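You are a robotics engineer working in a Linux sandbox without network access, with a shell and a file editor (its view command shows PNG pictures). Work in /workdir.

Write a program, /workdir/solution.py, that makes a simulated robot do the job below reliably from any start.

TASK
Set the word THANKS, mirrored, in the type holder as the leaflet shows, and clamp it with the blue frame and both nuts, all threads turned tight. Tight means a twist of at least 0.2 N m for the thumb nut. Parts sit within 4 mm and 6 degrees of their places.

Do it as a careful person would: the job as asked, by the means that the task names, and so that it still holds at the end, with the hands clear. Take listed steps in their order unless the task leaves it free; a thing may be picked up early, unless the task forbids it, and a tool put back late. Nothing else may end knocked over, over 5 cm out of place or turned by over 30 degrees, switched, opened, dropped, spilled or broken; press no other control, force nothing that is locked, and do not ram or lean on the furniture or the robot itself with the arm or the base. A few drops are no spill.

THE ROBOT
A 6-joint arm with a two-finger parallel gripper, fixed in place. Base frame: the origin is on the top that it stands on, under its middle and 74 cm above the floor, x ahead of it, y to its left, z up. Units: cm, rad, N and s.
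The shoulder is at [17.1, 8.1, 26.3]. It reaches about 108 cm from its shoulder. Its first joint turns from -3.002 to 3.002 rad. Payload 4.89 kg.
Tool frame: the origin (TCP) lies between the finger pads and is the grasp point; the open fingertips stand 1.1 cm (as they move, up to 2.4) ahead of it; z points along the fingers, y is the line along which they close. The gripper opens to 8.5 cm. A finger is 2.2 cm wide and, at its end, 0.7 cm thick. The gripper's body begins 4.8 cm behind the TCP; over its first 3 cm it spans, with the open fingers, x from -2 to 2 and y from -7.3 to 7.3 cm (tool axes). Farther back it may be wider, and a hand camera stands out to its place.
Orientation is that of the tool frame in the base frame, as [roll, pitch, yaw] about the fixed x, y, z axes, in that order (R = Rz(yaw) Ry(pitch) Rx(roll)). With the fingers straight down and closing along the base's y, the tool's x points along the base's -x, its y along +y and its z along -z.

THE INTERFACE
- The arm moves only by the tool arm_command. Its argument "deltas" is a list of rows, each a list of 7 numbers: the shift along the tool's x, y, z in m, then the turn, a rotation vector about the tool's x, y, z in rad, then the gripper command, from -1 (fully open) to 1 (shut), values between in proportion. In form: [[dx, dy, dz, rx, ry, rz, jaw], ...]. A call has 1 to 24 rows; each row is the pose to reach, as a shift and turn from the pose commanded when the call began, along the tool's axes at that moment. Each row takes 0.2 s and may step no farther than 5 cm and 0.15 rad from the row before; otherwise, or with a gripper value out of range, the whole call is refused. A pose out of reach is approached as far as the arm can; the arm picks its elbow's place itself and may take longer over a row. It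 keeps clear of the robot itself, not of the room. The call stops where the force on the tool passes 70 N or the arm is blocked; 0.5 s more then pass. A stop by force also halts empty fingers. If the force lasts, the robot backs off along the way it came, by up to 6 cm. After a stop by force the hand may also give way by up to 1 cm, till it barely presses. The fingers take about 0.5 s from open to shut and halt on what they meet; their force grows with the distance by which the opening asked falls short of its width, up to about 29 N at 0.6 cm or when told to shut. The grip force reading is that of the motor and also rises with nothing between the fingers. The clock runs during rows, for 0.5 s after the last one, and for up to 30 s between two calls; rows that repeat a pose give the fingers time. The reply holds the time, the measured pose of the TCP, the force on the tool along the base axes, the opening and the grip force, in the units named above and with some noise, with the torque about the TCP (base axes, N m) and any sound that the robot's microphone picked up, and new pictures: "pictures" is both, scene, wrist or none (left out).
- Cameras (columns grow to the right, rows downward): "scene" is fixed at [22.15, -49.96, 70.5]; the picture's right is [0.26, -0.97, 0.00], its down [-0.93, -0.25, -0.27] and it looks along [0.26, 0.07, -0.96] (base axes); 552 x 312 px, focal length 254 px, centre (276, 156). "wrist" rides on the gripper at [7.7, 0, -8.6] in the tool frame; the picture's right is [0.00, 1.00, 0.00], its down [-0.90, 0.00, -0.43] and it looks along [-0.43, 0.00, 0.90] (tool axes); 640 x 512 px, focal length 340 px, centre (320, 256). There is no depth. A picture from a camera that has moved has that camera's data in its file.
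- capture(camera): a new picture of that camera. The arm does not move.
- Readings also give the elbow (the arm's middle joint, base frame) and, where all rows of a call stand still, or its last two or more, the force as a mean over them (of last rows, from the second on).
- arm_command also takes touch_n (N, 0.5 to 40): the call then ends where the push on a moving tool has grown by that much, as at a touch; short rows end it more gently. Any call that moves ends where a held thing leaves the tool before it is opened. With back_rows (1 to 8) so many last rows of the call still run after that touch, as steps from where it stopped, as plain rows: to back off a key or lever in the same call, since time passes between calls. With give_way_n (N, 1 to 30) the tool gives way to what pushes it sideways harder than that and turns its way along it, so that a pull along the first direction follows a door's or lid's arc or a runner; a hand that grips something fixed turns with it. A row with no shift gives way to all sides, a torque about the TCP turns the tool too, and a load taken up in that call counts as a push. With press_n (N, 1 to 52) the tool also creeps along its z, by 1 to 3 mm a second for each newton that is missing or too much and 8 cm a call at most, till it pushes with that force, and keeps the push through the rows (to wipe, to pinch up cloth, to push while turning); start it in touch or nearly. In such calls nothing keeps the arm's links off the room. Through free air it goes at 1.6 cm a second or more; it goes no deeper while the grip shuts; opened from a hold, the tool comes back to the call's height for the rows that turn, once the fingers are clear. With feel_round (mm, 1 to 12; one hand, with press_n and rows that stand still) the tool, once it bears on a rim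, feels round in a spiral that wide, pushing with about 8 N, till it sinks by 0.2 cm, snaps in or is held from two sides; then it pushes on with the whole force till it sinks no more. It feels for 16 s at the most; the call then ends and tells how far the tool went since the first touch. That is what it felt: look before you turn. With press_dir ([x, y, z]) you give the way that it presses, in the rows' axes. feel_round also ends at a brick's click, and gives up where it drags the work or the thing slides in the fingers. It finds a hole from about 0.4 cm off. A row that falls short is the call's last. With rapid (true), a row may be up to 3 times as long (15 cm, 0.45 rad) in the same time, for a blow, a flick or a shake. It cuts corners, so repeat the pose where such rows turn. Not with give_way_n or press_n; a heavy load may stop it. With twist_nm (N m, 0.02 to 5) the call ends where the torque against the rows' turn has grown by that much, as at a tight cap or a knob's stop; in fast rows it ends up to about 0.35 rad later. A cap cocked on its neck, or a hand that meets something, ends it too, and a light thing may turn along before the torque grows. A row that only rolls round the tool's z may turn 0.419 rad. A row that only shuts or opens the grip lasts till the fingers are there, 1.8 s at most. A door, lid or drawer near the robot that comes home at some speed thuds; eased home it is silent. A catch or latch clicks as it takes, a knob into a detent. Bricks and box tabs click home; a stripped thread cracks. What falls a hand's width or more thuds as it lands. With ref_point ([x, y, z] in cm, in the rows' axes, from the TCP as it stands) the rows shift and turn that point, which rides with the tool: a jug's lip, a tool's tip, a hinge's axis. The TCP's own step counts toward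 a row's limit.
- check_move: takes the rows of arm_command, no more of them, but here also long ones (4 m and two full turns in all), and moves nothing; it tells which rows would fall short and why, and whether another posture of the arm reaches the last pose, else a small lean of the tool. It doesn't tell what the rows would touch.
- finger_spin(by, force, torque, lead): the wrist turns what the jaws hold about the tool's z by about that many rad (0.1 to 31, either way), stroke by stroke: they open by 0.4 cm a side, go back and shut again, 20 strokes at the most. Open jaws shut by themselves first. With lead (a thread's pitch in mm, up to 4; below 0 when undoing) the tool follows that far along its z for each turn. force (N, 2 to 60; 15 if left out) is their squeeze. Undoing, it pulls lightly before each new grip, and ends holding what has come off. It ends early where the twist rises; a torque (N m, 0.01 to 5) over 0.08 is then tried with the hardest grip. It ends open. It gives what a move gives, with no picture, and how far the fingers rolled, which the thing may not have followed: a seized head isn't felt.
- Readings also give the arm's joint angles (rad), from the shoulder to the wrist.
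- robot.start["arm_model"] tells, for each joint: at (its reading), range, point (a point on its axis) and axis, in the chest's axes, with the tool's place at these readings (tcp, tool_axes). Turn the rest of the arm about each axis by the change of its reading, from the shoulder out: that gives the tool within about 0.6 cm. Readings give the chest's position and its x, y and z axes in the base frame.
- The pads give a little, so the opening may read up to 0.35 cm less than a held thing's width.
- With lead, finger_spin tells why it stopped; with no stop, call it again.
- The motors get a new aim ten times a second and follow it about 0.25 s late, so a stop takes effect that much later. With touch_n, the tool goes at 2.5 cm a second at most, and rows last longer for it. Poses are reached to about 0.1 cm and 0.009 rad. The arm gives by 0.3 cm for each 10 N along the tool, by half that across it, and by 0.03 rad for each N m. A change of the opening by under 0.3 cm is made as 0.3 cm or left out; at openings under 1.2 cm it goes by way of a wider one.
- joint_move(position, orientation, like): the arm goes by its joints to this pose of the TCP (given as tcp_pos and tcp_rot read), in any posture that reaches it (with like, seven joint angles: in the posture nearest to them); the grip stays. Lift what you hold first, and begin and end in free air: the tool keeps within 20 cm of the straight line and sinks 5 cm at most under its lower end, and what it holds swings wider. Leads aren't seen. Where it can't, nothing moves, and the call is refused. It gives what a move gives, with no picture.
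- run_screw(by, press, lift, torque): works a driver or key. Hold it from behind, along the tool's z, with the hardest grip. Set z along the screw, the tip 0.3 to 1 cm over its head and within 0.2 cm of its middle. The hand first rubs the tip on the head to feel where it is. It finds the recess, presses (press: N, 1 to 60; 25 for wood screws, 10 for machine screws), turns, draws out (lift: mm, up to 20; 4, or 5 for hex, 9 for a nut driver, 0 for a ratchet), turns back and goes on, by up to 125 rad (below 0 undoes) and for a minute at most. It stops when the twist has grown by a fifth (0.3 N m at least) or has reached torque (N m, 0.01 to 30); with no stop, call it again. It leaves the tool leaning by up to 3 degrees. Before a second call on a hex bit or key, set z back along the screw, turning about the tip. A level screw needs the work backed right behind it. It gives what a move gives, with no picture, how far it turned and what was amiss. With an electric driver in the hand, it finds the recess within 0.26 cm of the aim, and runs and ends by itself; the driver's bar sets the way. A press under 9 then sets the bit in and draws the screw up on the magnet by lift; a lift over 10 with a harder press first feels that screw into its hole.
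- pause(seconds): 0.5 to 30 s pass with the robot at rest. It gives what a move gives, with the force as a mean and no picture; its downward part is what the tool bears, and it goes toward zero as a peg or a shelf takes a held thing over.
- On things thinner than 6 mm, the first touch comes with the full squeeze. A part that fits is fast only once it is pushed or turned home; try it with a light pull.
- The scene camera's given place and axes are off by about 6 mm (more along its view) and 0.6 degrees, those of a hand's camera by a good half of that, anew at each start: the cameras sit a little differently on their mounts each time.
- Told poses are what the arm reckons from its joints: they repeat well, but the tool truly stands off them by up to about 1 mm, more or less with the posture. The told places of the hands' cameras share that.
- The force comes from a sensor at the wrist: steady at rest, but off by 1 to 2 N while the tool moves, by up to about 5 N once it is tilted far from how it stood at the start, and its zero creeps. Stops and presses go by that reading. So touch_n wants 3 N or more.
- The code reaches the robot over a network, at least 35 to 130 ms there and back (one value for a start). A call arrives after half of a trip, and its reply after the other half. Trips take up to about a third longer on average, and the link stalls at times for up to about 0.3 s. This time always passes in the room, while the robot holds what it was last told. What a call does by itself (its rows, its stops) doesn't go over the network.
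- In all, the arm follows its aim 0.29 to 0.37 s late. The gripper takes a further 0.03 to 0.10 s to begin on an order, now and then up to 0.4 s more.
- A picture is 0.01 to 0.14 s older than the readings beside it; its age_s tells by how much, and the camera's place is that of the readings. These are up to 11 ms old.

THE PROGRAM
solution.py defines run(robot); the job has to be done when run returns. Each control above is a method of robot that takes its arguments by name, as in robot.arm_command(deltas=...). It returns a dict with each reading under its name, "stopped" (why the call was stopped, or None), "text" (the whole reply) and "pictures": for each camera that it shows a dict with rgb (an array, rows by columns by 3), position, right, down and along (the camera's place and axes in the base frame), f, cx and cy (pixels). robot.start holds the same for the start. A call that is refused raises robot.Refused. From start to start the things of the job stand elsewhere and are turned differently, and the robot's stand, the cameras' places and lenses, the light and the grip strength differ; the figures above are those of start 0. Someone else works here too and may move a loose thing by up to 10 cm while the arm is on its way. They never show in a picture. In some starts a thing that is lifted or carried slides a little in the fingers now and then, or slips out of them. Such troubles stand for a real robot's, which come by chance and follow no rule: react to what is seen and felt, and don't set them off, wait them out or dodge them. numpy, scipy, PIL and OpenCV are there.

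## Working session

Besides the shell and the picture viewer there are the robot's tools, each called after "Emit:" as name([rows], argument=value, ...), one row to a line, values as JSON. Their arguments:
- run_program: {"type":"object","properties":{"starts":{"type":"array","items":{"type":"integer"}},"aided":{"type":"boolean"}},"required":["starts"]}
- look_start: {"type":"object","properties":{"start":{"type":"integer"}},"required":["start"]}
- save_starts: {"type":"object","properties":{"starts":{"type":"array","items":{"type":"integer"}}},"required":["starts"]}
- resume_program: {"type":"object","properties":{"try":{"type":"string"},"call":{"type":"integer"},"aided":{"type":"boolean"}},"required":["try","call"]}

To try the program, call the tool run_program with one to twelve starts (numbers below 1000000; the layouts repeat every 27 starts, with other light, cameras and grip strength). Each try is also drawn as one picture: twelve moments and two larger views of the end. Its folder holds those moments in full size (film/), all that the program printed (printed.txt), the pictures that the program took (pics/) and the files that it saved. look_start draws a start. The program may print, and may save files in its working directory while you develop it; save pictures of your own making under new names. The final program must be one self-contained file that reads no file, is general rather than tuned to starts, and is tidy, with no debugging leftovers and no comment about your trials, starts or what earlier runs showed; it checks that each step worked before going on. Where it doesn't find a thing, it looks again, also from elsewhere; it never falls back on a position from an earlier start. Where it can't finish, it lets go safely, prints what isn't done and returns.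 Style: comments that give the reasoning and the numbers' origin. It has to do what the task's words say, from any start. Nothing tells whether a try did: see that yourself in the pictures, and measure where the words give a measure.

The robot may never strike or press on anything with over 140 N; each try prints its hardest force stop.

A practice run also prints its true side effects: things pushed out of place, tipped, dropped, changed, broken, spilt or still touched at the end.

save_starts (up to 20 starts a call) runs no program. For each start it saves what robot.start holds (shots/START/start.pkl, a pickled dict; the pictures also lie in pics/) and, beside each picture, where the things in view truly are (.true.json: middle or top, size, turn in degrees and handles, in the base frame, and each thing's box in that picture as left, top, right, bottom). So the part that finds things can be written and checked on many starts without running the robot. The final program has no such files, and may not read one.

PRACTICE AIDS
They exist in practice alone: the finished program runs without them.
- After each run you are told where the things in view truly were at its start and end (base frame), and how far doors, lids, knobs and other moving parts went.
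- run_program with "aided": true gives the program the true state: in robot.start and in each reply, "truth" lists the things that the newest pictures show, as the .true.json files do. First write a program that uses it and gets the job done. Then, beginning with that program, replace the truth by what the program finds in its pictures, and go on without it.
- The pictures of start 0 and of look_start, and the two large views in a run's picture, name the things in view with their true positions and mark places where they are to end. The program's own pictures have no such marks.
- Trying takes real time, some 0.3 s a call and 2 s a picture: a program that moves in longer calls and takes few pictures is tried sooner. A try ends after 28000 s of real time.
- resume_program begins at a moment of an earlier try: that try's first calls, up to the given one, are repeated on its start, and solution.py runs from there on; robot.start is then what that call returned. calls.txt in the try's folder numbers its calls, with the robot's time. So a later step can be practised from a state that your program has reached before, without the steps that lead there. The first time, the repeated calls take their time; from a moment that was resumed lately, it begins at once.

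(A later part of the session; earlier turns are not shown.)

```bash
cd /workdir; cat src/c_parts.py src/d_camera.py
```

```text
# ---------------------------------------------------------------- the parts
# All sizes were measured by fitting these outlines to close pictures from many sides.

def outline(points, z, spacing, margin=0.0):
    """Samples (place, direction) along a closed polygon at height z."""
    points = np.array(points, float)
    rows = []
    for a, b in zip(points, np.roll(points, -1, axis=0)):
        length = norm(b - a)
        count = int(round((length - 2 * margin) / spacing))
        for t in (np.arange(count) + 0.5) / max(count, 1):
            rows.append([*(a + (b - a) * (margin + t * (length - 2 * margin)) / length), z, *((b - a) / length), 0])
    return np.array(rows)


def rectangle(hx, hy):
    return [(hx, hy), (-hx, hy), (-hx, -hy), (hx, -hy)]


def circle(x, radius, z, count):
    return np.array([[x + radius * np.cos(a), radius * np.sin(a), z, -np.sin(a), np.cos(a), 0] for a in ring(count)])


def uprights(hx, hy, heights):
    return np.array([[x, y, z, 0, 0, 1] for x, y in rectangle(hx, hy) for z in heights])


def rounded(radius):
    """Half sizes of three crossed rectangles that nearly fill a circle."""
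    return radius * np.array([(0.97, 0.39), (0.74, 0.74), (0.39, 0.97)])


def walls(outer_x, outer_y, inner_x, inner_y, z):
    """A plate with a rectangular opening, as four boxes."""
    return ([box(outer_x, (s * inner_y, s * outer_y), z) for s in (1, -1)]
            + [box((s * inner_x, s * outer_x), outer_y, z) for s in (1, -1)])


class Shape:
    """A part's edges and the boxes that it fills.  `bold` edges are plain in any light
    and lead the fit; `bright` edges are bold ones with the brighter side to their left;
    `rods` are pairs of samples along an axis and a radius, and their outlines are bold too.
    The parts that are handled also have a colour, a height, the width by which they are
    set, and the turns about their z that leave them looking the same."""

    def __init__(self, name, solids, bold=(), fine=(), bright=(), rods=(),
                 colour=None, top=0.0, width=0.0, turns=(0.0,)):
        self.name, self.colour, self.top, self.width, self.turns = name, colour, top, width, turns
        groups = [(g, kind, 0.0) for kind, gs in enumerate((fine, bold, bright)) for g in gs]
        groups += [(axis, 1, side * radius) for axis, radius in rods for side in (1, -1)]
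        self.edges = np.vstack([g for g, _, _ in groups])
        self.kind, self.aside = np.vstack([[(kind, aside)] * len(g) for g, kind, aside in groups]).T
        self.solids = self.hides = solids


POCKET_X, POCKET_Y, POCKET_FLOOR, PLATE_TOP = 6.53, 1.55, 0.8, 1.4
STUD_X, STUD_TOP = 10.45, 3.2
STUDS = [("S", -STUD_X), ("spacer", STUD_X)]
HOLDER_RIM = outline(rectangle(12.47, 2.93), 0.76, 0.4, 0.25)
STUD_TIPS = [circle(s * STUD_X, 0.195, 3.13, 10) for s in (1, -1)]
HANDLE = np.array([[0, y, 1.05, 0, 1, 0] for y in np.linspace(7.7, 12.7, 16)]), 1.03
FERRULE = box(0.95, (5.6, 6.6), (0.1, 2.0))   # of brass, like the letters
HANDLE_SOLIDS = [box(x, (5.6, 13.5), (1.05 - z, 1.05 + z)) for x, z in rounded(1.1)]
HOLDER = Shape(
    "holder",   # the handle, its stem and lug, the base, the plate, the studs
    HANDLE_SOLIDS + [box(0.38, (3.8, 5.6), (0, 1.4)), box(1.0, (2.9, 4.4), (0, 0.9)), box(12.4, 2.9, (0, 0.75))]
    + walls(12.07, 2.11, POCKET_X, POCKET_Y, (0, PLATE_TOP))
    + [box((s * STUD_X - 0.3, s * STUD_X + 0.3), 0.3, (0, 3.1)) for s in (1, -1)],
    bold=[HOLDER_RIM], rods=[HANDLE],
    fine=[outline(rectangle(12.07, 2.11), PLATE_TOP, 0.5, 0.25)] + STUD_TIPS
    + [outline(rectangle(POCKET_X, POCKET_Y), z, 0.35, 0.2) for z in (PLATE_TOP, POCKET_FLOOR)])
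HOLDER.hides = HOLDER.solids[len(HANDLE_SOLIDS):]

FRAME_LAID, FRAME_SEAT = 1.2, 1.45   # its underside on its wooden rest and on the holder
FRAME = Shape(
    "frame", walls(11.8, 2.0, 6.57, 1.16, (0, 0.43)), colour="blue", top=0.5, width=4.0, turns=ring(2),
    bold=[outline(rectangle(11.87, 2.02), 0.44, 0.4, 0.25), outline(rectangle(6.57, 1.16), 0.44, 0.35, 0.2)],
    fine=[outline(rectangle(11.8, 2.0), 0, 0.5, 0.25), outline(rectangle(6.57, 1.16), 0, 0.5, 0.2)]
    + [circle(s * STUD_X, 0.336, 0.44, 14) for s in (1, -1)])

REST_SOLIDS = [box(8.4, 1.1, (0, 1.15))] + [box((s * 7.0, s * 8.4), 3.5, (0, 1.15)) for s in (1, -1)]

NUT_RADIUS, NUT_HIGH, BOSS_HIGH = 1.29, 1.3, 0.3   # a knurled disc with a boss under it
NUT_START, NUT_SEAT = 2.53, 1.95   # its underside where the thread begins, and on the frame
NUT = Shape(
    "nut", [box(x, y, (BOSS_HIGH, NUT_HIGH)) for x, y in rounded(NUT_RADIUS)] + [box(0.6, 0.6, (0, BOSS_HIGH))],
    colour="steel", top=NUT_HIGH, width=2 * NUT_RADIUS, turns=ring(24),
    bold=[circle(0, NUT_RADIUS, NUT_HIGH, 40), circle(0, 0.32, NUT_HIGH, 20), circle(0, 0.32, 0, 20)])
# The disc's lower edge is dim on a nut that stands upright, but shows one that has tumbled.
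WHOLE_NUT = Shape("nut", NUT.solids, bold=[NUT.edges], fine=[circle(0, NUT_RADIUS, BOSS_HIGH, 40)], top=NUT_HIGH)

BOARD_FLOOR = 0.8   # the wooden board; the rims on two of its sides are 1.2 high
BOARD = Shape(
    "board", [box(10.5, 9.5, (0, BOARD_FLOOR))] + [box((s * 9.8, s * 10.5), 9.5, (0, 1.2)) for s in (1, -1)],
    bold=[outline(rectangle(10.5, 9.5), 0.9, 0.8, 0.5)])

# The leaflet stands on its front edge, along x, and leans back towards +y on two props.
LEAFLET_SHEET = Pose(R=turn(x=-np.arctan2(16, 26.5)))
LEAFLET = Shape("leaflet", [], bold=[outline([(21, 31), (-21, 31), (-21, 0), (21, 0)], 0, 1.0, 0.5)])
LEAFLET.edges = np.hstack([(LEAFLET_SHEET @ Pose(R=turn(x=np.pi / 2))) @ part for part in np.hsplit(LEAFLET.edges, 2)])
LEAFLET_SOLIDS = [(LEAFLET_SHEET, box(21, (0, 0.6), (0, 31))), (Pose(), box(21, (0, 19.3), (0, 0.5))),
                  (Pose(), box(15, (6, 19.3), (0, 9))), (Pose(), box(15, (11, 19.3), (0, 18)))]

# The faces of the type, mirrored as they are cast, in tenths of a mm; the head is
# towards +y.  Outlines run anticlockwise, the A's hole clockwise.
HALF_S = [(-57, 50), (-34, 33), (-25, 44), (-14, 49), (0, 51), (12, 50), (22, 46), (30, 37), (30, 30), (22, 22),
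          (13, 18), (-24, 12), (-42, 2), (-56, -13), (-62, -33), (-56, -54), (-40, -71), (-22, -79), (0, -82),
          (24, -78), (45, -67)]
FACES = {
    "S": [HALF_S + [(-x, -y) for x, y in HALF_S]],
    "K": [[(-79, 82), (-3, 12), (-79, -77), (-79, -82), (-42, -82), (21, -9), (48, -33), (48, -82), (79, -82),
           (79, 82), (48, 82), (48, 10), (-35, 82)]],
    "N": [[(94, 82), (53, 82), (-63, -45), (-63, 82), (-94, 82), (-94, -82), (-53, -82), (63, 45), (63, -82),
           (94, -82)]],
    "A": [[(-20, 82), (-85, -82), (-52, -82), (-37, -47), (37, -47), (52, -82), (85, -82), (20, 82)],
          [(0, 50), (25, -16), (-25, -16)]],
    "H": [[(90, 82), (58, 82), (58, 15), (-58, 15), (-58, 82), (-90, 82), (-90, -82), (-58, -82), (-58, -15),
           (58, -15), (58, -82), (90, -82)]],
    "T": [[(74, 82), (-74, 82), (-74, 51), (-16, 51), (-16, -82), (16, -82), (16, 51), (74, 51)]],
    "E": [[(59, 82), (-59, 82), (-59, 51), (27, 51), (27, 15), (-44, 15), (-44, -16), (27, -16), (27, -51),
           (-59, -51), (-59, -82), (59, -82)]],
    "L": [[(54, 82), (22, 82), (22, -51), (-54, -51), (-54, -82), (54, -82)]],
}
FOOT_Y, FOOT_HIGH, BODY_Y, FACE_Z = 1.5, 0.6, 1.1, 2.5


class Sort(Shape):
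    """A piece of type: a foot that fills the pocket's width, a narrower body that the
    frame's window goes over, and, but for the spacer, a raised face on a dark ground."""

    def __init__(self, name, width, top):
        self.half = h = width / 2
        self.face = [np.array(line) / 100 for line in FACES.get(name, [])]
        body = [outline(rectangle(h, FOOT_Y - 0.01), z, 0.2, 0.15) for z in (0.03, FOOT_HIGH - 0.03)]
        body += [outline(rectangle(h - 0.01, BODY_Y - 0.01), top - 0.06, 0.2, 0.15),
                 uprights(h - 0.01, BODY_Y - 0.01, np.arange(0.85, top - 0.2, 0.2)),
                 uprights(h - 0.01, FOOT_Y - 0.01, (0.2, 0.4))]
        face = [outline(line, FACE_Z, 0.14) for line in self.face]
        edges = dict(fine=body, bright=face) if face else dict(bold=body)
        super().__init__(name, [box(h, FOOT_Y, (0, FOOT_HIGH)), box(h, BODY_Y, (0, top))], **edges,
                         colour="steel" if name == "spacer" else "brass", top=top, width=2 * BODY_Y,
                         turns=ring(2 if name in ("S", "N", "H") or not face else 1))
        self.hides = [box(h - 0.02, FOOT_Y - 0.02, (0.04, FOOT_HIGH - 0.04)),
                      box(h - 0.02, BODY_Y - 0.02, (0.04, top - 0.07))]


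SORTS = {name: Sort(name, width, 2.3) for name, width in
         dict(S=1.6, K=1.9, N=2.2, A=2.0, H=2.1, T=1.8, E=1.5, L=1.4).items()}
SORTS["spacer"] = Sort("spacer", 1.2, 2.1)
BLANKS = {name: Sort("letter", 2 * SORTS[name].half, 2.35) for name in FACES}   # for faces that cannot be read
ROW = ["S", "K", "N", "A", "H", "T", "spacer"]   # along the holder's x; the handle is towards +y
ROW_X = {name: -6.5 + sum(2 * SORTS[other].half for other in ROW[:i]) + SORTS[name].half for i, name in enumerate(ROW)}

# The frame hides the pocket; the faces of the set letters are the plainest marks then.
FRAMED = Shape(
    "holder", HOLDER.hides, bold=[HOLDER_RIM], rods=[HANDLE],
    bright=[SORTS[name].edges[SORTS[name].kind == 2] + [x, 0, POCKET_FLOOR, 0, 0, 0] for name, x in ROW_X.items()
            if name in FACES],
    fine=STUD_TIPS + [outline(rectangle(11.87, 2.02), FRAME_SEAT + 0.44, 0.4, 0.25)])


class Piece:
    """A part at a pose; `merit` is how well its shape met the pictures there."""

    def __init__(self, shape, pose, merit=0.0):
        self.shape, self.pose, self.merit = shape, pose, merit
        self.name = shape.name

    @property
    def centre(self):
        return self.pose @ [0, 0, self.shape.top / 2]

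    @property
    def solids(self):
        return placed(self.pose, self.shape.solids)

    def carried_by(self, pose):
        return Piece(self.shape, pose @ self.pose, self.merit)


# ---------------------------------------------------------------- the hand camera

CAMERA_TILT = np.arctan2(0.43, 0.9025)
TOLD_MOUNT = Pose([7.68, 0, -8.6], turn(y=-CAMERA_TILT) @ turn(z=np.pi / 2))


def hand_boxes(opening):
    """What the camera sees of the fingers and their links, in the tool frame."""
    o, tip = opening / 2, fingertip(opening)
    parts = [(1.1, (o, o + 0.7), (tip - 4.3, tip)), (1.1, (o + 0.3, o + 1.25), (tip - 4.3, tip - 1.2)),
             (1.6, (o, o + 2.4), (tip - 7, tip - 3.9)), (1.6, (o, o + 4), (-7.5, tip - 4.7)),
             (1.6, (o, 7.3), (-7.5, -4.5)), (2.0, (0, o), (-7.5, -5.2))]
    return [box(x, (s * y[0], s * y[1]), z) for x, y, z in parts for s in (1, -1)]


def hidden(points, eye, solids):
    """Which points have a box between them and the eye."""
    out = np.zeros(len(points), bool)
    for pose, solid in solids:
        start, way = (points - pose.p) @ pose.R, (eye - points) @ pose.R + 1e-9
        low, high = (solid[0] + 0.004 - start) / way, (solid[1] - 0.004 - start) / way
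        enter, leave = np.minimum(low, high).max(1), np.maximum(low, high).min(1)
        out |= (enter < leave) & (leave > 0) & (enter < 1)
    return out


class View:
    """A picture of the hand camera and where it was taken."""

    def __init__(self, picture, tool, opening, mount):
        self.image = picture["rgb"].astype(np.float32)
        self.f, self.centre = picture["f"], np.array([picture["cx"], picture["cy"]]) - 0.5
        self.size = np.array(self.image.shape[1::-1])
        self.tool, self.hand = tool, placed(tool, hand_boxes(opening))
        self.colours, self.parts = {}, {}
        self.remount(mount)

    def remount(self, mount):
        self.camera = self.tool @ mount
        self.blocked = self.cover(self.hand, 5)

    def project(self, points):
        q = (np.asarray(points) - self.camera.p) @ self.camera.R
        return self.centre + self.f * q[..., :2] / np.maximum(q[..., 2:], 0.5)

    def ray(self, pixel):
        return self.camera.R @ np.r_[(np.asarray(pixel) - self.centre) / self.f, 1.0]

    def on_level(self, pixel, z):
        ray = self.ray(pixel)
        return self.camera.p + ray * (z - self.camera.p[2]) / ray[2]

    def in_picture(self, pixels, margin=4):
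        return ((pixels > margin) & (pixels < self.size - 1 - margin)).all(-1)

    def shows(self, point, hiders=()):
        point = np.reshape(point, (1, 3))
        return bool(self.in_picture(self.project(point), 15)[0]
                    and not hidden(point, self.camera.p, self.hand + list(hiders))[0])

    def sample(self, pixels, image=None, method=cv2.INTER_LINEAR):
        pixels = pixels.astype(np.float32)
        return cv2.remap(self.image if image is None else image, pixels[..., 0], pixels[..., 1], method,
                         borderMode=cv2.BORDER_REPLICATE)

    def cover(self, solids, grow=0):
        """The mask of the pixels that these boxes fill, grown or shrunk by so many."""
        mask = np.zeros(self.image.shape[:2], np.uint8)
        for pose, solid in solids:
            hull = cv2.convexHull(np.round(self.project(pose @ corners(solid)) * 8).astype(np.int32))
            cv2.fillConvexPoly(mask, hull, 1, shift=3)
        return (cv2.dilate if grow > 0 else cv2.erode)(mask, np.ones((2 * abs(grow) + 1,) * 2, np.uint8)) > 0


class Match:
    """A shape's edges looked up in a view, within `reach` pixels across each edge."""

    def __init__(self, view, shape, pose, reach, hiders=(), least_kind=0):
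        points, ways = pose @ shape.edges[:, :3], shape.edges[:, 3:] @ pose.R.T
        aside = np.cross(ways, points - view.camera.p)
        points = points + aside * (shape.aside / (np.linalg.norm(aside, axis=1) + 1e-9))[:, None]
        pixels = view.project(points)
        keep = (shape.kind >= least_kind) & view.in_picture(pixels, reach + 3)
        keep &= ~hidden(points, view.camera.p, placed(pose, shape.hides) + view.hand + list(hiders))
        points, ways, pixels, self.kind = points[keep], ways[keep], pixels[keep], shape.kind[keep]
        self.miss = self.weight = np.zeros(0)
        self.by_pose = self.by_camera = np.zeros((0, 6))
        if not keep.any():
            return
        along = view.project(points + 0.01 * ways) - pixels
        along /= np.linalg.norm(along, axis=1, keepdims=True) + 1e-9
        across = np.c_[along[:, 1], -along[:, 0]]   # to the left of the edge, as seen
        steps = np.arange(-reach - 2, reach + 2.01, 0.5)
        line = pixels[:, None] + steps[None, :, None] * across[:, None]
        profile = sum(view.sample(line + side * along[:, None], method=cv2.INTER_CUBIC) for side in (-1.2, 0, 1.2)) / 3
        slope = 2 * gaussian_filter1d(profile, 1.2, axis=1, order=1, mode="nearest")
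        strength = np.where(self.kind[:, None] == 2, slope.sum(2) / np.sqrt(3), np.linalg.norm(slope, axis=2))
        inner = strength[:, 1:-1]
        peaks = (inner >= strength[:, :-2]) & (inner > strength[:, 2:]) & (abs(steps[1:-1]) <= reach)
        merit = inner * peaks * np.exp(-(steps[1:-1] / reach) ** 2)
        rows, best = np.arange(len(points)), merit.argmax(1) + 1
        a, b, c = (strength[rows, best + i] for i in (-1, 0, 1))
        found = merit.max(1) > 0
        self.miss = np.where(found, steps[best] + 0.25 * (a - c) / np.minimum(a - 2 * b + c, -1e-6), 0.0)
        self.weight = found * np.clip((b - 2) / (2 + 0.08 * profile.mean((1, 2))), 0, 1)
        # How the edge moves across itself with a shift and turn of the part or the camera.
        q = (points - view.camera.p) @ view.camera.R
        g = view.f / q[:, 2:] * np.c_[across, -(across * q[:, :2]).sum(1) / q[:, 2]]
        self.by_camera = -np.c_[g, np.cross(q, g)]
        g = g @ view.camera.R.T
        self.by_pose = np.c_[g, np.cross(points - pose.p, g)]

    def agreement(self):
        """For each edge sample: 1 where a clear edge lies right on it."""
        return self.weight * np.exp(-(self.miss / 1.0) ** 2)


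def robust_step(slopes, misses, weights, offset, spread, reach):
    """The least-squares step that outliers cannot pull far; `offset` is how far the
    unknowns already are from what was expected, within about `spread`."""
    step, scale = np.zeros(len(spread)), max(0.5, reach / 3)
    for i in range(4):
        # Neighbouring samples err together, so each counts as good to a pixel only.
        w = weights / (1 + ((misses - slopes @ step) / (scale * (2 if i == 0 else 1))) ** 2)
        step = np.linalg.solve(slopes.T @ (slopes * w[:, None]) + np.diag(1 / spread ** 2),
                               slopes.T @ (w * misses) - offset / spread ** 2)
    return step


def lying(shift, turning):
    """How well a thing's pose is known when it lies on a level of known height."""
    return np.array([shift, shift, 1e-3, 1e-4, 1e-4, turning])


def fit(views, shape, start, spread, reaches, hiders=(), axes=np.eye(3)):
    """Pull a shape onto the edges in the views, the search narrowing as `reaches` says.
    `spread` is the start's uncertainty along and about `axes`.  Returns the pose and
    the share of the bold edges that were met."""
    pose, basis = start, np.kron(np.eye(2), axes)
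    for reach in reaches:
        matches = [Match(view, shape, pose, reach, hiders, int(reach > 3)) for view in views]
        offset = np.r_[pose.p - start.p, turn_of(pose.R @ start.R.T)] @ basis
        step = basis @ robust_step(
            np.vstack([m.by_pose for m in matches]) @ basis, np.concatenate([m.miss for m in matches]),
            np.concatenate([m.weight for m in matches]), offset, np.asarray(spread, float), reach)
        pose = Pose(pose.p + step[:3], turn(*step[3:]) @ pose.R)
    met = np.concatenate([Match(view, shape, pose, 2, hiders, 1).agreement() for view in views])
    return pose, float(met.mean()) if len(met) >= 12 else 0.0


def calibrate(views, things):
    """Find the camera's true place on the hand, which is some 5 mm off the told one.
    `things` are pairs of shape and rough pose, lying at known heights; only the right
    mount makes all views agree on them.  Returns the mount and the things' poses."""
    mount, poses = TOLD_MOUNT, [pose for _, pose in things]
    spread = np.r_[[0.4] * 3, [0.008] * 3, np.tile(lying(3.0, 0.3), len(things))]
    for reach in (24, 16, 12, 12, 8, 8, 6, 4, 3, 2, 2):
        slopes, misses, weights = [], [], []
        for view in views:
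            view.remount(mount)
            for i, (shape, _) in enumerate(things):
                m = Match(view, shape, poses[i], reach, least_kind=int(reach > 3))
                block = np.zeros((len(m.miss), len(spread)))
                block[:, :6], block[:, 6 + 6 * i:12 + 6 * i] = m.by_camera, m.by_pose
                slopes.append(block)
                misses.append(m.miss)
                weights.append(m.weight)
        offset = np.r_[TOLD_MOUNT.step_to(mount), np.zeros(6 * len(things))]
        step = robust_step(np.vstack(slopes), np.concatenate(misses), np.concatenate(weights), offset, spread, reach)
        mount = mount.nudged(step[:6])
        poses = [Pose(pose.p + s[:3], turn(*s[3:]) @ pose.R) for pose, s in zip(poses, step[6:].reshape(-1, 6))]
    for view in views:
        view.remount(mount)
    return mount, poses
```

```bash
cd /workdir; cat src/e_finding.py src/f_small.py
```

```text
# ---------------------------------------------------------------- finding the large things

def tint(image):
    """Logarithms of red to green, of blue to green, and of green: the first two stay the same in shade."""
    red, green, blue = np.log(cv2.GaussianBlur(image, (0, 0), 0.7) + 4).transpose(2, 0, 1)
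    return np.array([red - green, blue - green, green])


def table_tint(views):
    """The green table is the reference that takes out the camera's colour cast and brightness."""
    t = np.hstack([tint(view.image)[:, ::4, ::4].reshape(3, -1) for view in views])
    return np.median(t[:, (t[0] < -0.1) & (t[1] > -0.45) & (t[1] < 0.2) & (t[2] > 3.5)], axis=1)


def colours(image, table):
    """Masks of the materials.  The limits lie midway between the tints measured on them."""
    red, blue, light = tint(image) - table[:, None, None]
    brass = (blue < -0.75) & (red - 0.4 * blue < 1.9) & (light > -1.1)
    brass = cv2.morphologyEx(brass.astype(np.uint8), cv2.MORPH_CLOSE, np.ones((3, 3), np.uint8)) > 0
    return dict(green=(red > -0.45) & (red < 0.14) & (abs(blue) < 0.2) & (light > -0.9),
                wood=(red > 0.3) & (red < 0.75) & (blue < -0.07) & (blue > -0.62) & (light > -0.25),
                grey=(red > 0.15) & (red < 0.6) & (blue > -0.07) & (blue < 0.55) & (light > -1.5),
                blue=(blue > 0.55) & (red < 0.15) & (light > -2.2),
                brown=(red > 0.58) & (blue < 0.05) & (light < 0.2),
                dark=light < -0.85, brass=brass)


class TopView:
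    """The views laid together on a level, as seen from straight above."""
    CELL = 0.4

    def __init__(self, views, hiders=(), x=(-28, 66), y=(-112, 22)):
        self.views, self.hiders = views, list(hiders)
        self.places = np.dstack(np.meshgrid(np.arange(*x, self.CELL), np.arange(*y, self.CELL)))
        self.levels = {}

    def sights(self, z):
        """For each view: where the cells lie in it, and how much it counts there."""
        if z not in self.levels:
            points = np.dstack([self.places, np.full(self.places.shape[:2], z)])
            self.levels[z] = []
            for view in self.views:
                pixels, ray = view.project(points), view.camera.p - points
                seen = view.in_picture(pixels) & (ray @ view.camera.R[:, 2] < 0)
                seen &= view.sample(pixels, view.blocked.astype(np.uint8), cv2.INTER_NEAREST) == 0
                seen[seen] = ~hidden(points[seen], view.camera.p, self.hiders)
                self.levels[z].append((pixels, seen * (ray[..., 2] / np.linalg.norm(ray, axis=2)) ** 4))
        return self.levels[z]

    def share(self, colour, z, of_parts=False):
        """For each cell: the share of the views that show this colour there, or a new part of it."""
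        total = found = np.zeros(self.places.shape[:2])
        for view, (pixels, weight) in zip(self.views, self.sights(z)):
            mask = (view.parts if of_parts else view.colours)[colour] > 0
            total, found = total + weight, found + weight * view.sample(pixels, mask.astype(np.float32))
        return (found / np.maximum(total, 0.02)).astype(np.float32)

    def cell(self, point):
        """The row and column of the cell under a point."""
        index = np.round((point[:2] - self.places[0, 0]) / self.CELL).astype(int)[::-1]
        return tuple(np.clip(index, 0, np.subtract(self.places.shape[:2], 1)))

    def depth_in(self, mask):
        """For each cell: how far it is from the nearest cell outside the mask."""
        return cv2.distanceTransform(mask.astype(np.uint8), cv2.DIST_L2, 5) * self.CELL

    def patch(self, reach):
        steps = np.arange(-np.ceil(reach / self.CELL), np.ceil(reach / self.CELL) + 1) * self.CELL
        return np.dstack(np.meshgrid(steps, steps))

    def covered(self, solids, margin=0.0):
        """The cells under these boxes."""
        points = np.dstack([self.places, np.zeros(self.places.shape[:2])])
        mask = np.zeros(points.shape[:2], bool)
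        for pose, solid in solids:
            mask |= distance_to((pose.inv() @ points)[..., :2], solid[:, :2]) < margin
        return mask

    def search(self, zones, yaws, within):
        """The place and yaw where a pattern is met best, and how well, from 0 to 1.  A zone
        is a colour, a level, and the rectangles (x range, y range) that show it."""
        boxes = [[box(x, y, 0)[:, :2] for x, y in areas] for _, _, areas in zones]
        patch = self.patch(max(np.linalg.norm(abs(b).max(0)) for group in boxes for b in group))
        layers = [self.share(colour, z) for colour, z, _ in zones]
        best = (0.0, Pose())
        for yaw in yaws:
            local, score = patch @ turn(z=yaw)[:2, :2], 0
            for layer, group in zip(layers, boxes):
                kernel = np.any([distance_to(local, b) <= 0 for b in group], axis=0).astype(np.float32)
                score = score + cv2.filter2D(layer, -1, kernel / kernel.sum(), borderType=cv2.BORDER_CONSTANT)
            cell = np.unravel_index((score * within).argmax(), score.shape)
            if score[cell] / len(zones) > best[0]:
                best = (float(score[cell]) / len(zones), flat(*self.places[cell], 0, yaw))
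        return best

    def table(self):
        """For each cell: how far inside the table it lies.  The table is square to the
        robot, and takes in all large green stretches."""
        green = cv2.morphologyEx((self.share("green", 0) > 0.6).astype(np.uint8), cv2.MORPH_OPEN, np.ones((5, 5)))
        _, labels, stats, _ = cv2.connectedComponentsWithStats(green)
        large = np.flatnonzero(stats[1:, cv2.CC_STAT_AREA] * self.CELL ** 2 > 150) + 1
        places = self.places[np.isin(labels, large)]
        return -distance_to(self.places, np.array([places.min(0), places.max(0)]))

    def spots(self, colour, floor):
        """Blobs of a small part's size, on the table or on something, as (rank, point).  Those
        with known floor all round them rank first; true parts reach 0.3 to 1."""
        distance, heights = np.linalg.norm(self.patch(3.4), axis=2), np.array([1.4, 2.8])
        core, rim = distance < 1.0, (distance > 2.3) & (distance < 3.4)
        scores = np.array([cv2.GaussianBlur(cv2.filter2D(
            self.share(colour, z, True), -1, core / core.sum() - rim / rim.sum()), (0, 0), 1.0) for z in heights])
        score, points = scores.max(0), np.dstack([self.places, heights[scores.argmax(0)]])
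        peaks = (score == cv2.dilate(score, np.ones((9, 9), np.uint8))) & (score > 0.1)
        rank = score * (0.2 + cv2.filter2D(floor, -1, rim / rim.sum()) ** 2)
        return [(float(r), point) for r, point in zip(rank[peaks], points[peaks])]


def border(x, y, near, far):
    """The strips round a rectangle, from near to far outside it."""
    return ([(x, (s * (y + near), s * (y + far))) for s in (1, -1)]
            + [((s * (x + near), s * (x + far)), y) for s in (1, -1)])


# What the large things look like from above; the steel may be anything from black to white.
HOLDER_LOOKS = [("grey", 0.9, [(12.2, 2.7)]), ("brown", 1.3, [(0.8, (8, 13))]),
                ("green", 0.9, border(12.5, 3.0, 0.5, 1.5))]
FRAME_LOOKS = [("blue", 1.6, [((s * 6.9, s * 11.6), 1.8) for s in (1, -1)]), ("blue", 1.6, border(6.5, 1.16, 0.1, 0.7))]
BOARD_LOOKS = [("wood", 0.9, border(9.2, 8.2, 0.0, 1.2)), ("green", 0.9, border(10.5, 9.5, 0.2, 1.4))]
LEAFLET_LOOKS = [("grey", 0, [(20.5, (0.3, 2.5))]), ("green", 0, [(21, (-2.0, -0.3))]),
                 ("green", 0, [((s * 21.5, s * 23.5), (-1.0, 0.6)) for s in (1, -1)])]


# ---------------------------------------------------------------- finding the small parts

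FACE_CELL = 0.08


def face_pattern(sort):
    """The top of a letter as a small picture, rows along y: 1 on the face, 0 on its ground."""
    size = np.round(np.array([sort.half, BODY_Y]) * 2 / FACE_CELL - 2).astype(int) // 2 * 2 + 1
    fine = np.zeros(size[::-1] * 8, np.uint8)
    lines = [np.round((line / FACE_CELL + size / 2) * 8 - 0.5).astype(np.int32) for line in sort.face]
    cv2.fillPoly(fine, lines, 255)
    small = cv2.resize(fine, tuple(map(int, size)), interpolation=cv2.INTER_AREA).astype(np.float32) / 255
    return cv2.GaussianBlur(small, (0, 0), 0.7)


PATTERNS = {name: face_pattern(sort) for name, sort in SORTS.items() if sort.face}


def face_picture(view, pose, size):
    """The plane of a letter's face as this view shows it.  The blue channel parts face from brass."""
    x, y = np.meshgrid(*[(np.arange(n) - (n - 1) / 2) * FACE_CELL for n in size])
    return view.sample(view.project(pose @ np.dstack([x, y, np.full(x.shape, FACE_Z)])))[..., 1:].mean(2)


def facing(views, pose, hiders=()):
    """The views that show the face of a letter at this pose, the best first."""
    centre = pose @ [0, 0, FACE_Z]
    merit = [(view.camera.p - centre) @ pose.R[:, 2] / norm(view.camera.p - centre) ** 2 for view in views]
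    rim = pose @ np.c_[rectangle(0.8, 0.8), [FACE_Z] * 4]
    return [view for m, view in sorted(zip(merit, views), key=lambda pair: -pair[0])
            if m * norm(view.camera.p - centre) > 0.35 and all(view.shows(p, hiders) for p in rim)]


def likeness(views, sort, pose):
    """How much the face seen at this pose is like the sort's, up to 1."""
    pattern = PATTERNS[sort.name]
    scores = [cv2.matchTemplate(face_picture(view, pose, np.add(pattern.shape[::-1], 2)), pattern,
                                cv2.TM_CCOEFF_NORMED).max() for view in facing(views, pose)[:3]]
    return float(np.mean(scores)) if scores else 0.0


def read_face(views, around, reach, yaws, hiders=()):
    """Look for a face within reach of a pose, in its plane.  Returns (likeness, pose) by letter."""
    views, size = facing(views, around, hiders)[:3], 2 * int((reach + BODY_Y) / FACE_CELL) + 1
    best = {name: (0.0, around) for name in PATTERNS}
    for yaw in yaws if views else ():
        pose = around @ flat(0, 0, 0, yaw)
        pictures = [face_picture(view, pose, (size, size)) for view in views]
        for name, pattern in PATTERNS.items():
            score = sum(cv2.matchTemplate(p, pattern, cv2.TM_CCOEFF_NORMED) for p in pictures) / len(views)
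            _, top, _, cell = cv2.minMaxLoc(score)
            if top > best[name][0]:
                best[name] = (top, pose @ flat(*(cell - (np.array(score.shape[::-1]) - 1) / 2) * FACE_CELL))
    return best


def morphed(mask, operation, size):
    return cv2.morphologyEx(mask.astype(np.uint8), operation, np.ones((size, size), np.uint8)) > 0


def mark_parts(view, holder, known):
    """Note, by colour, where a view shows small parts that are not known yet: 1 on them,
    -1 where there is none, 0 where it cannot be told.  `known` is solids by colour."""
    has, light = view.colours, tint(view.image)[2]
    brassy = view.cover(known["brass"] + [(holder, FERRULE)], 2)
    handle = view.cover(placed(holder, HANDLE_SOLIDS), 1) & has["brown"] & ~has["brass"]
    plain = has["green"] | has["wood"] | has["blue"] | handle
    # A letter's face has the colour of wood; its dark ground closes it in.
    not_brass = has["green"] | ~morphed(~(plain | has["grey"]), cv2.MORPH_CLOSE, 9)
    brass = 1.0 * (has["brass"] & ~plain & ~brassy) - not_brass
    # The holder may be as dark as the spacer is in another light, but the spacer on it is darker still.
    bare = view.cover(placed(holder, HOLDER.solids), 2) & ~view.cover(known["blue"], -2)
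    plate = view.cover([(holder, box(12, 2, (PLATE_TOP, PLATE_TOP)))]) & bare & ~brassy
    near = [cv2.GaussianBlur((plate * layer).astype(np.float32), (0, 0), 30) for layer in (light, 1)]
    darker = morphed(plate & (light < near[0] / (near[1] + 1e-6) - 0.25), cv2.MORPH_OPEN, 5)
    unknown = ~(bare | brassy | view.cover(known["steel"], 2)) | darker
    steel = 1.0 * ((has["grey"] | has["dark"]) & unknown & ~plain & ~has["brass"]) - (plain | has["brass"])
    # A nut's upright sides mirror the table, a little darker than it is.
    mirrored = has["green"] & (light < np.median(np.r_[light[has["green"]], 0]) - 0.35)
    masks = dict(brass=brass, steel=np.where(plate & ~darker, -1, steel), nut=steel * ~mirrored)
    view.parts = {colour: (mask * ~view.blocked).astype(np.float32) for colour, mask in masks.items()}


# Ways in which a piece may lie, 20 to 30 degrees apart; half a turn about its own z changes nothing.
# On its side it is tilted by 90 degrees, on the edge of its foot by 103.
LEANS = [turn(*(deg(tilt) * np.array([np.cos(a), np.sin(a), 0])))
         for tilt, count in ((0, 1), (22, 4), (45, 4), (68, 6), (90, 6), (103, 4), (125, 4), (158, 4), (180, 1))
         for a in ring(2 * count)[:count]]


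def outline_guesses(views, sort, point, count=8):
    """The poses near a point whose outlines best cover the part in all views."""
    cell, middle = 0.1, np.array([0, 0, 1.1])
    steps = np.arange(-42, 43) * cell
    windows = []
    for view in views:
        away = (view.camera.p - point) / norm(view.camera.p - point)
        u = np.cross(view.camera.R[:, 1], away)
        axes = np.array([u / norm(u), np.cross(away, u) / norm(u), away])
        grid = point + np.dstack(np.meshgrid(steps, steps)) @ axes[:2]
        windows.append((view.camera.p, axes, view.sample(view.project(grid), view.parts[sort.colour])))
    guesses = []
    for R in (turn(z=yaw) @ lean for lean in LEANS for yaw in ring(30)):
        score, normal, right = 0.0, np.zeros((3, 3)), np.zeros(3)
        for eye, axes, mask in windows:
            shadow = np.zeros((49, 49), np.float32)
            for solid in sort.solids:
                q = (corners(solid) - middle) @ R.T @ axes.T
                q = q[:, :2] / (1 - q[:, 2:] / norm(eye - point)) / cell + 24
                cv2.fillConvexPoly(shadow, cv2.convexHull((q * 8).astype(np.int32)), 1, shift=3)
            _, top, _, at = cv2.minMaxLoc(cv2.matchTemplate(mask, shadow, cv2.TM_CCORR))
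            score += top
            # The piece's middle is the point nearest to the rays through its outlines.
            ray = point + (np.array(at) - 18) * cell @ axes[:2] - eye
            across = np.eye(3) - np.outer(ray, ray) / (ray @ ray)
            normal, right = normal + across, right + across @ eye
        centre = np.linalg.solve(normal + 1e-3 * np.eye(3), right + 1e-3 * point)
        guesses.append((score, Pose(centre - R @ middle, R)))
    chosen = []
    for _, pose in sorted(guesses, key=lambda g: -g[0]):
        if all(np.trace(pose.R.T @ other.R) < 2.8 for other in chosen):   # over 25 degrees apart
            chosen.append(pose)
            if len(chosen) == count:
                break
    return chosen


def outline_share(views, shape, pose):
    """How well the outline at this pose and the part's colour cover each other, up to 1."""
    shares = []
    for view in views:
        mask, solids = view.parts["nut" if shape.name == "nut" else shape.colour], placed(pose, shape.solids)
        inner, outer = view.cover(solids), view.cover(solids, 5)
        rim = outer & ~inner
        if inner.any() and rim.any():
            shares.append(1 - (mask[inner] < 0).mean() - (mask[rim] > 0).mean())
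    return float(np.mean(shares)) if shares else 0.0


FREELY = np.array([0.3, 0.3, 0.3, 0.2, 0.2, 0.2])   # how far a guess may be off, any way
SURE = 0.7   # the merit above which a part counts as recognised


def edge_share(views, shape, pose, hiders=()):
    """The share of a part's edges that the views show at this pose."""
    met = np.concatenate([Match(view, shape, pose, 2, hiders).agreement() for view in views])
    return float(met.mean()) if len(met) >= 20 else 0.0


def unrest(shape, pose, solids):
    """By how much, beyond the fit's error, a part would sink into the table and the things on it, or float."""
    points = pose @ np.vstack([corners(solid) for solid in shape.solids] + [shape.edges[:, :3]])
    gap = min([points[:, 2].min()] + [distance_to(at.inv() @ points, solid).min() for at, solid in solids])
    return max(-gap - 0.12, gap - 0.2, 0)


def fitted(views, shape, guess, spread, hiders):
    """Fit a small part and judge it: by its edges, by its face or else its outline, and by how it rests."""
    pose, _ = fit(views, shape, guess, spread, (6, 4, 3, 2, 2), hiders)
    if shape.name in PATTERNS:
        other = likeness(views, shape, pose)
    else:
        other = outline_share(views, shape, pose)
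    return Piece(shape, pose, (edge_share(views, shape, pose, hiders) + other - unrest(shape, pose, hiders)) / 2)


def stood(views, piece, levels, hiders):
    """A piece that seems to stand nearly upright on a level does so exactly."""
    level = min(levels, key=lambda z: abs(z - piece.pose.p[2]))
    if piece.pose.tilt > deg(7) or abs(level - piece.pose.p[2]) > 0.3:
        return piece
    return fitted(views, piece.shape, piece.pose.levelled().at_height(level), lying(0.3, 0.1), hiders)


def best_of(pieces):
    return max(pieces, key=lambda piece: piece.merit, default=None)


def likely_letters(reading):
    """The two letters that a face is most like, if it is like any."""
    ranked = sorted(reading.items(), key=lambda item: -item[1][0])[:2]
    return [(SORTS[name], pose) for name, (score, pose) in ranked if score > 0.5]


def examine_letter(views, point, levels, hiders):
    """The letter near a point, from close views.  Most stand upright on a known level, some
    lean.  A face turned sideways mirrors the table too dimly to be read, and gives a blank."""
    found = [fitted(views, sort, guess, lying(0.3, 0.1), hiders) for level in levels
             for sort, guess in likely_letters(read_face(views, flat(*point[:2], level), 1.8, ring(60), hiders))]
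    if found and best_of(found).merit > SURE:
        return best_of(found)
    middling = BLANKS["K"]
    rough = [fitted(views, middling, guess, FREELY, hiders) for guess in outline_guesses(views, middling, point)]
    yaws = np.add.outer([0, np.pi], deg([-18, -12, -6, 0, 6, 12, 18])).ravel()
    for pose in (piece.pose for piece in rough if piece.pose.tilt < deg(60)):
        for sort, guess in likely_letters(read_face(views, pose, 0.6, yaws, hiders)):
            found.append(fitted(views, sort, fit(views, sort, guess, FREELY, (6, 4, 3, 3), hiders)[0], FREELY, hiders))
    if not found or best_of(found).merit < SURE:
        found = [fitted(views, blank, piece.pose, FREELY, hiders)
                 for piece in sorted(rough, key=lambda piece: -piece.merit)[:4] for blank in BLANKS.values()]
    return stood(views, best_of(found), levels, hiders)


def examine_spacer(views, point, levels, hiders):
    """The black spacer shows little but its outline, so of poses that fit about equally
    well, one in which it can lie still is taken."""
    sort = SORTS["spacer"]
    found = [stood(views, fitted(views, sort, guess, FREELY, hiders), levels, hiders)
             for guess in outline_guesses(views, sort, point)]
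    return max(found, key=lambda piece: piece.merit + 0.05 * (abs(piece.pose.R[2, [0, 2]]).max() > np.cos(deg(6))))


def examine_nut(views, point, levels, hiders):
    upright = [fit(views, NUT, flat(*point[:2], level), lying(0.8, 1e-4), (20, 14, 10, 8), hiders)[0] for level in levels]
    found = [fitted(views, NUT, pose, lying(0.3, 1e-4), hiders) for pose in upright]
    found += [fitted(views, WHOLE_NUT, pose @ Pose(UP * NUT_HIGH, turn(x=np.pi)), lying(0.3, 1e-4), hiders)
              for pose in upright]   # upside down
    if best_of(found).merit < SURE:   # it may lean on something, or stand on its rim
        on_rim = [flat(*point[:2], level + NUT_RADIUS, yaw) @ Pose([-0.8, 0, 0], turn(y=np.pi / 2))
                  for level in levels[:2] for yaw in ring(12)]
        for pose in [piece.pose for piece in found] + on_rim:
            guess, _ = fit(views, NUT, pose, FREELY, (12, 10, 8, 8, 6), hiders)
            found.append(stood(views, fitted(views, WHOLE_NUT, guess, FREELY, hiders), levels, hiders))
    nut = best_of(found)
    return Piece(NUT, nut.pose @ flat(0, 0, 0, heading(nut.pose.R[2])), nut.merit)   # turned till its y is level


def examine_steel(views, point, levels, hiders):
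    """A nut may look as dark as the spacer, and the spacer's top as light as a nut."""
    nut = examine_nut(views, point, levels, hiders)
    return nut if nut.merit > 0.78 else best_of([nut, examine_spacer(views, point, levels, hiders)])


def examine_frame(views, point, levels, hiders):
    top = TopView(views, hiders)
    _, guess = top.search(FRAME_LOOKS, ring(120)[:60], np.linalg.norm(top.places - point[:2], axis=2) < 14)
    found = []
    for level in (0, FRAME_LAID, 2.5):
        pose, _ = fit(views, FRAME, guess.at_height(level), [1, 1, 1, 0.1, 0.1, 0.1], (24, 16, 12, 8, 6, 4, 3, 2), hiders)
        if pose.tilt < deg(1.5) and abs(pose.p[2] - level) < 0.2:
            pose, _ = fit(views, FRAME, pose.levelled().at_height(level), lying(0.3, 0.02), (4, 3, 2), hiders)
        found.append(Piece(FRAME, pose, fit(views, FRAME, pose, lying(0.01, 1e-4), (2,), hiders)[1]))
    return best_of(found)
```

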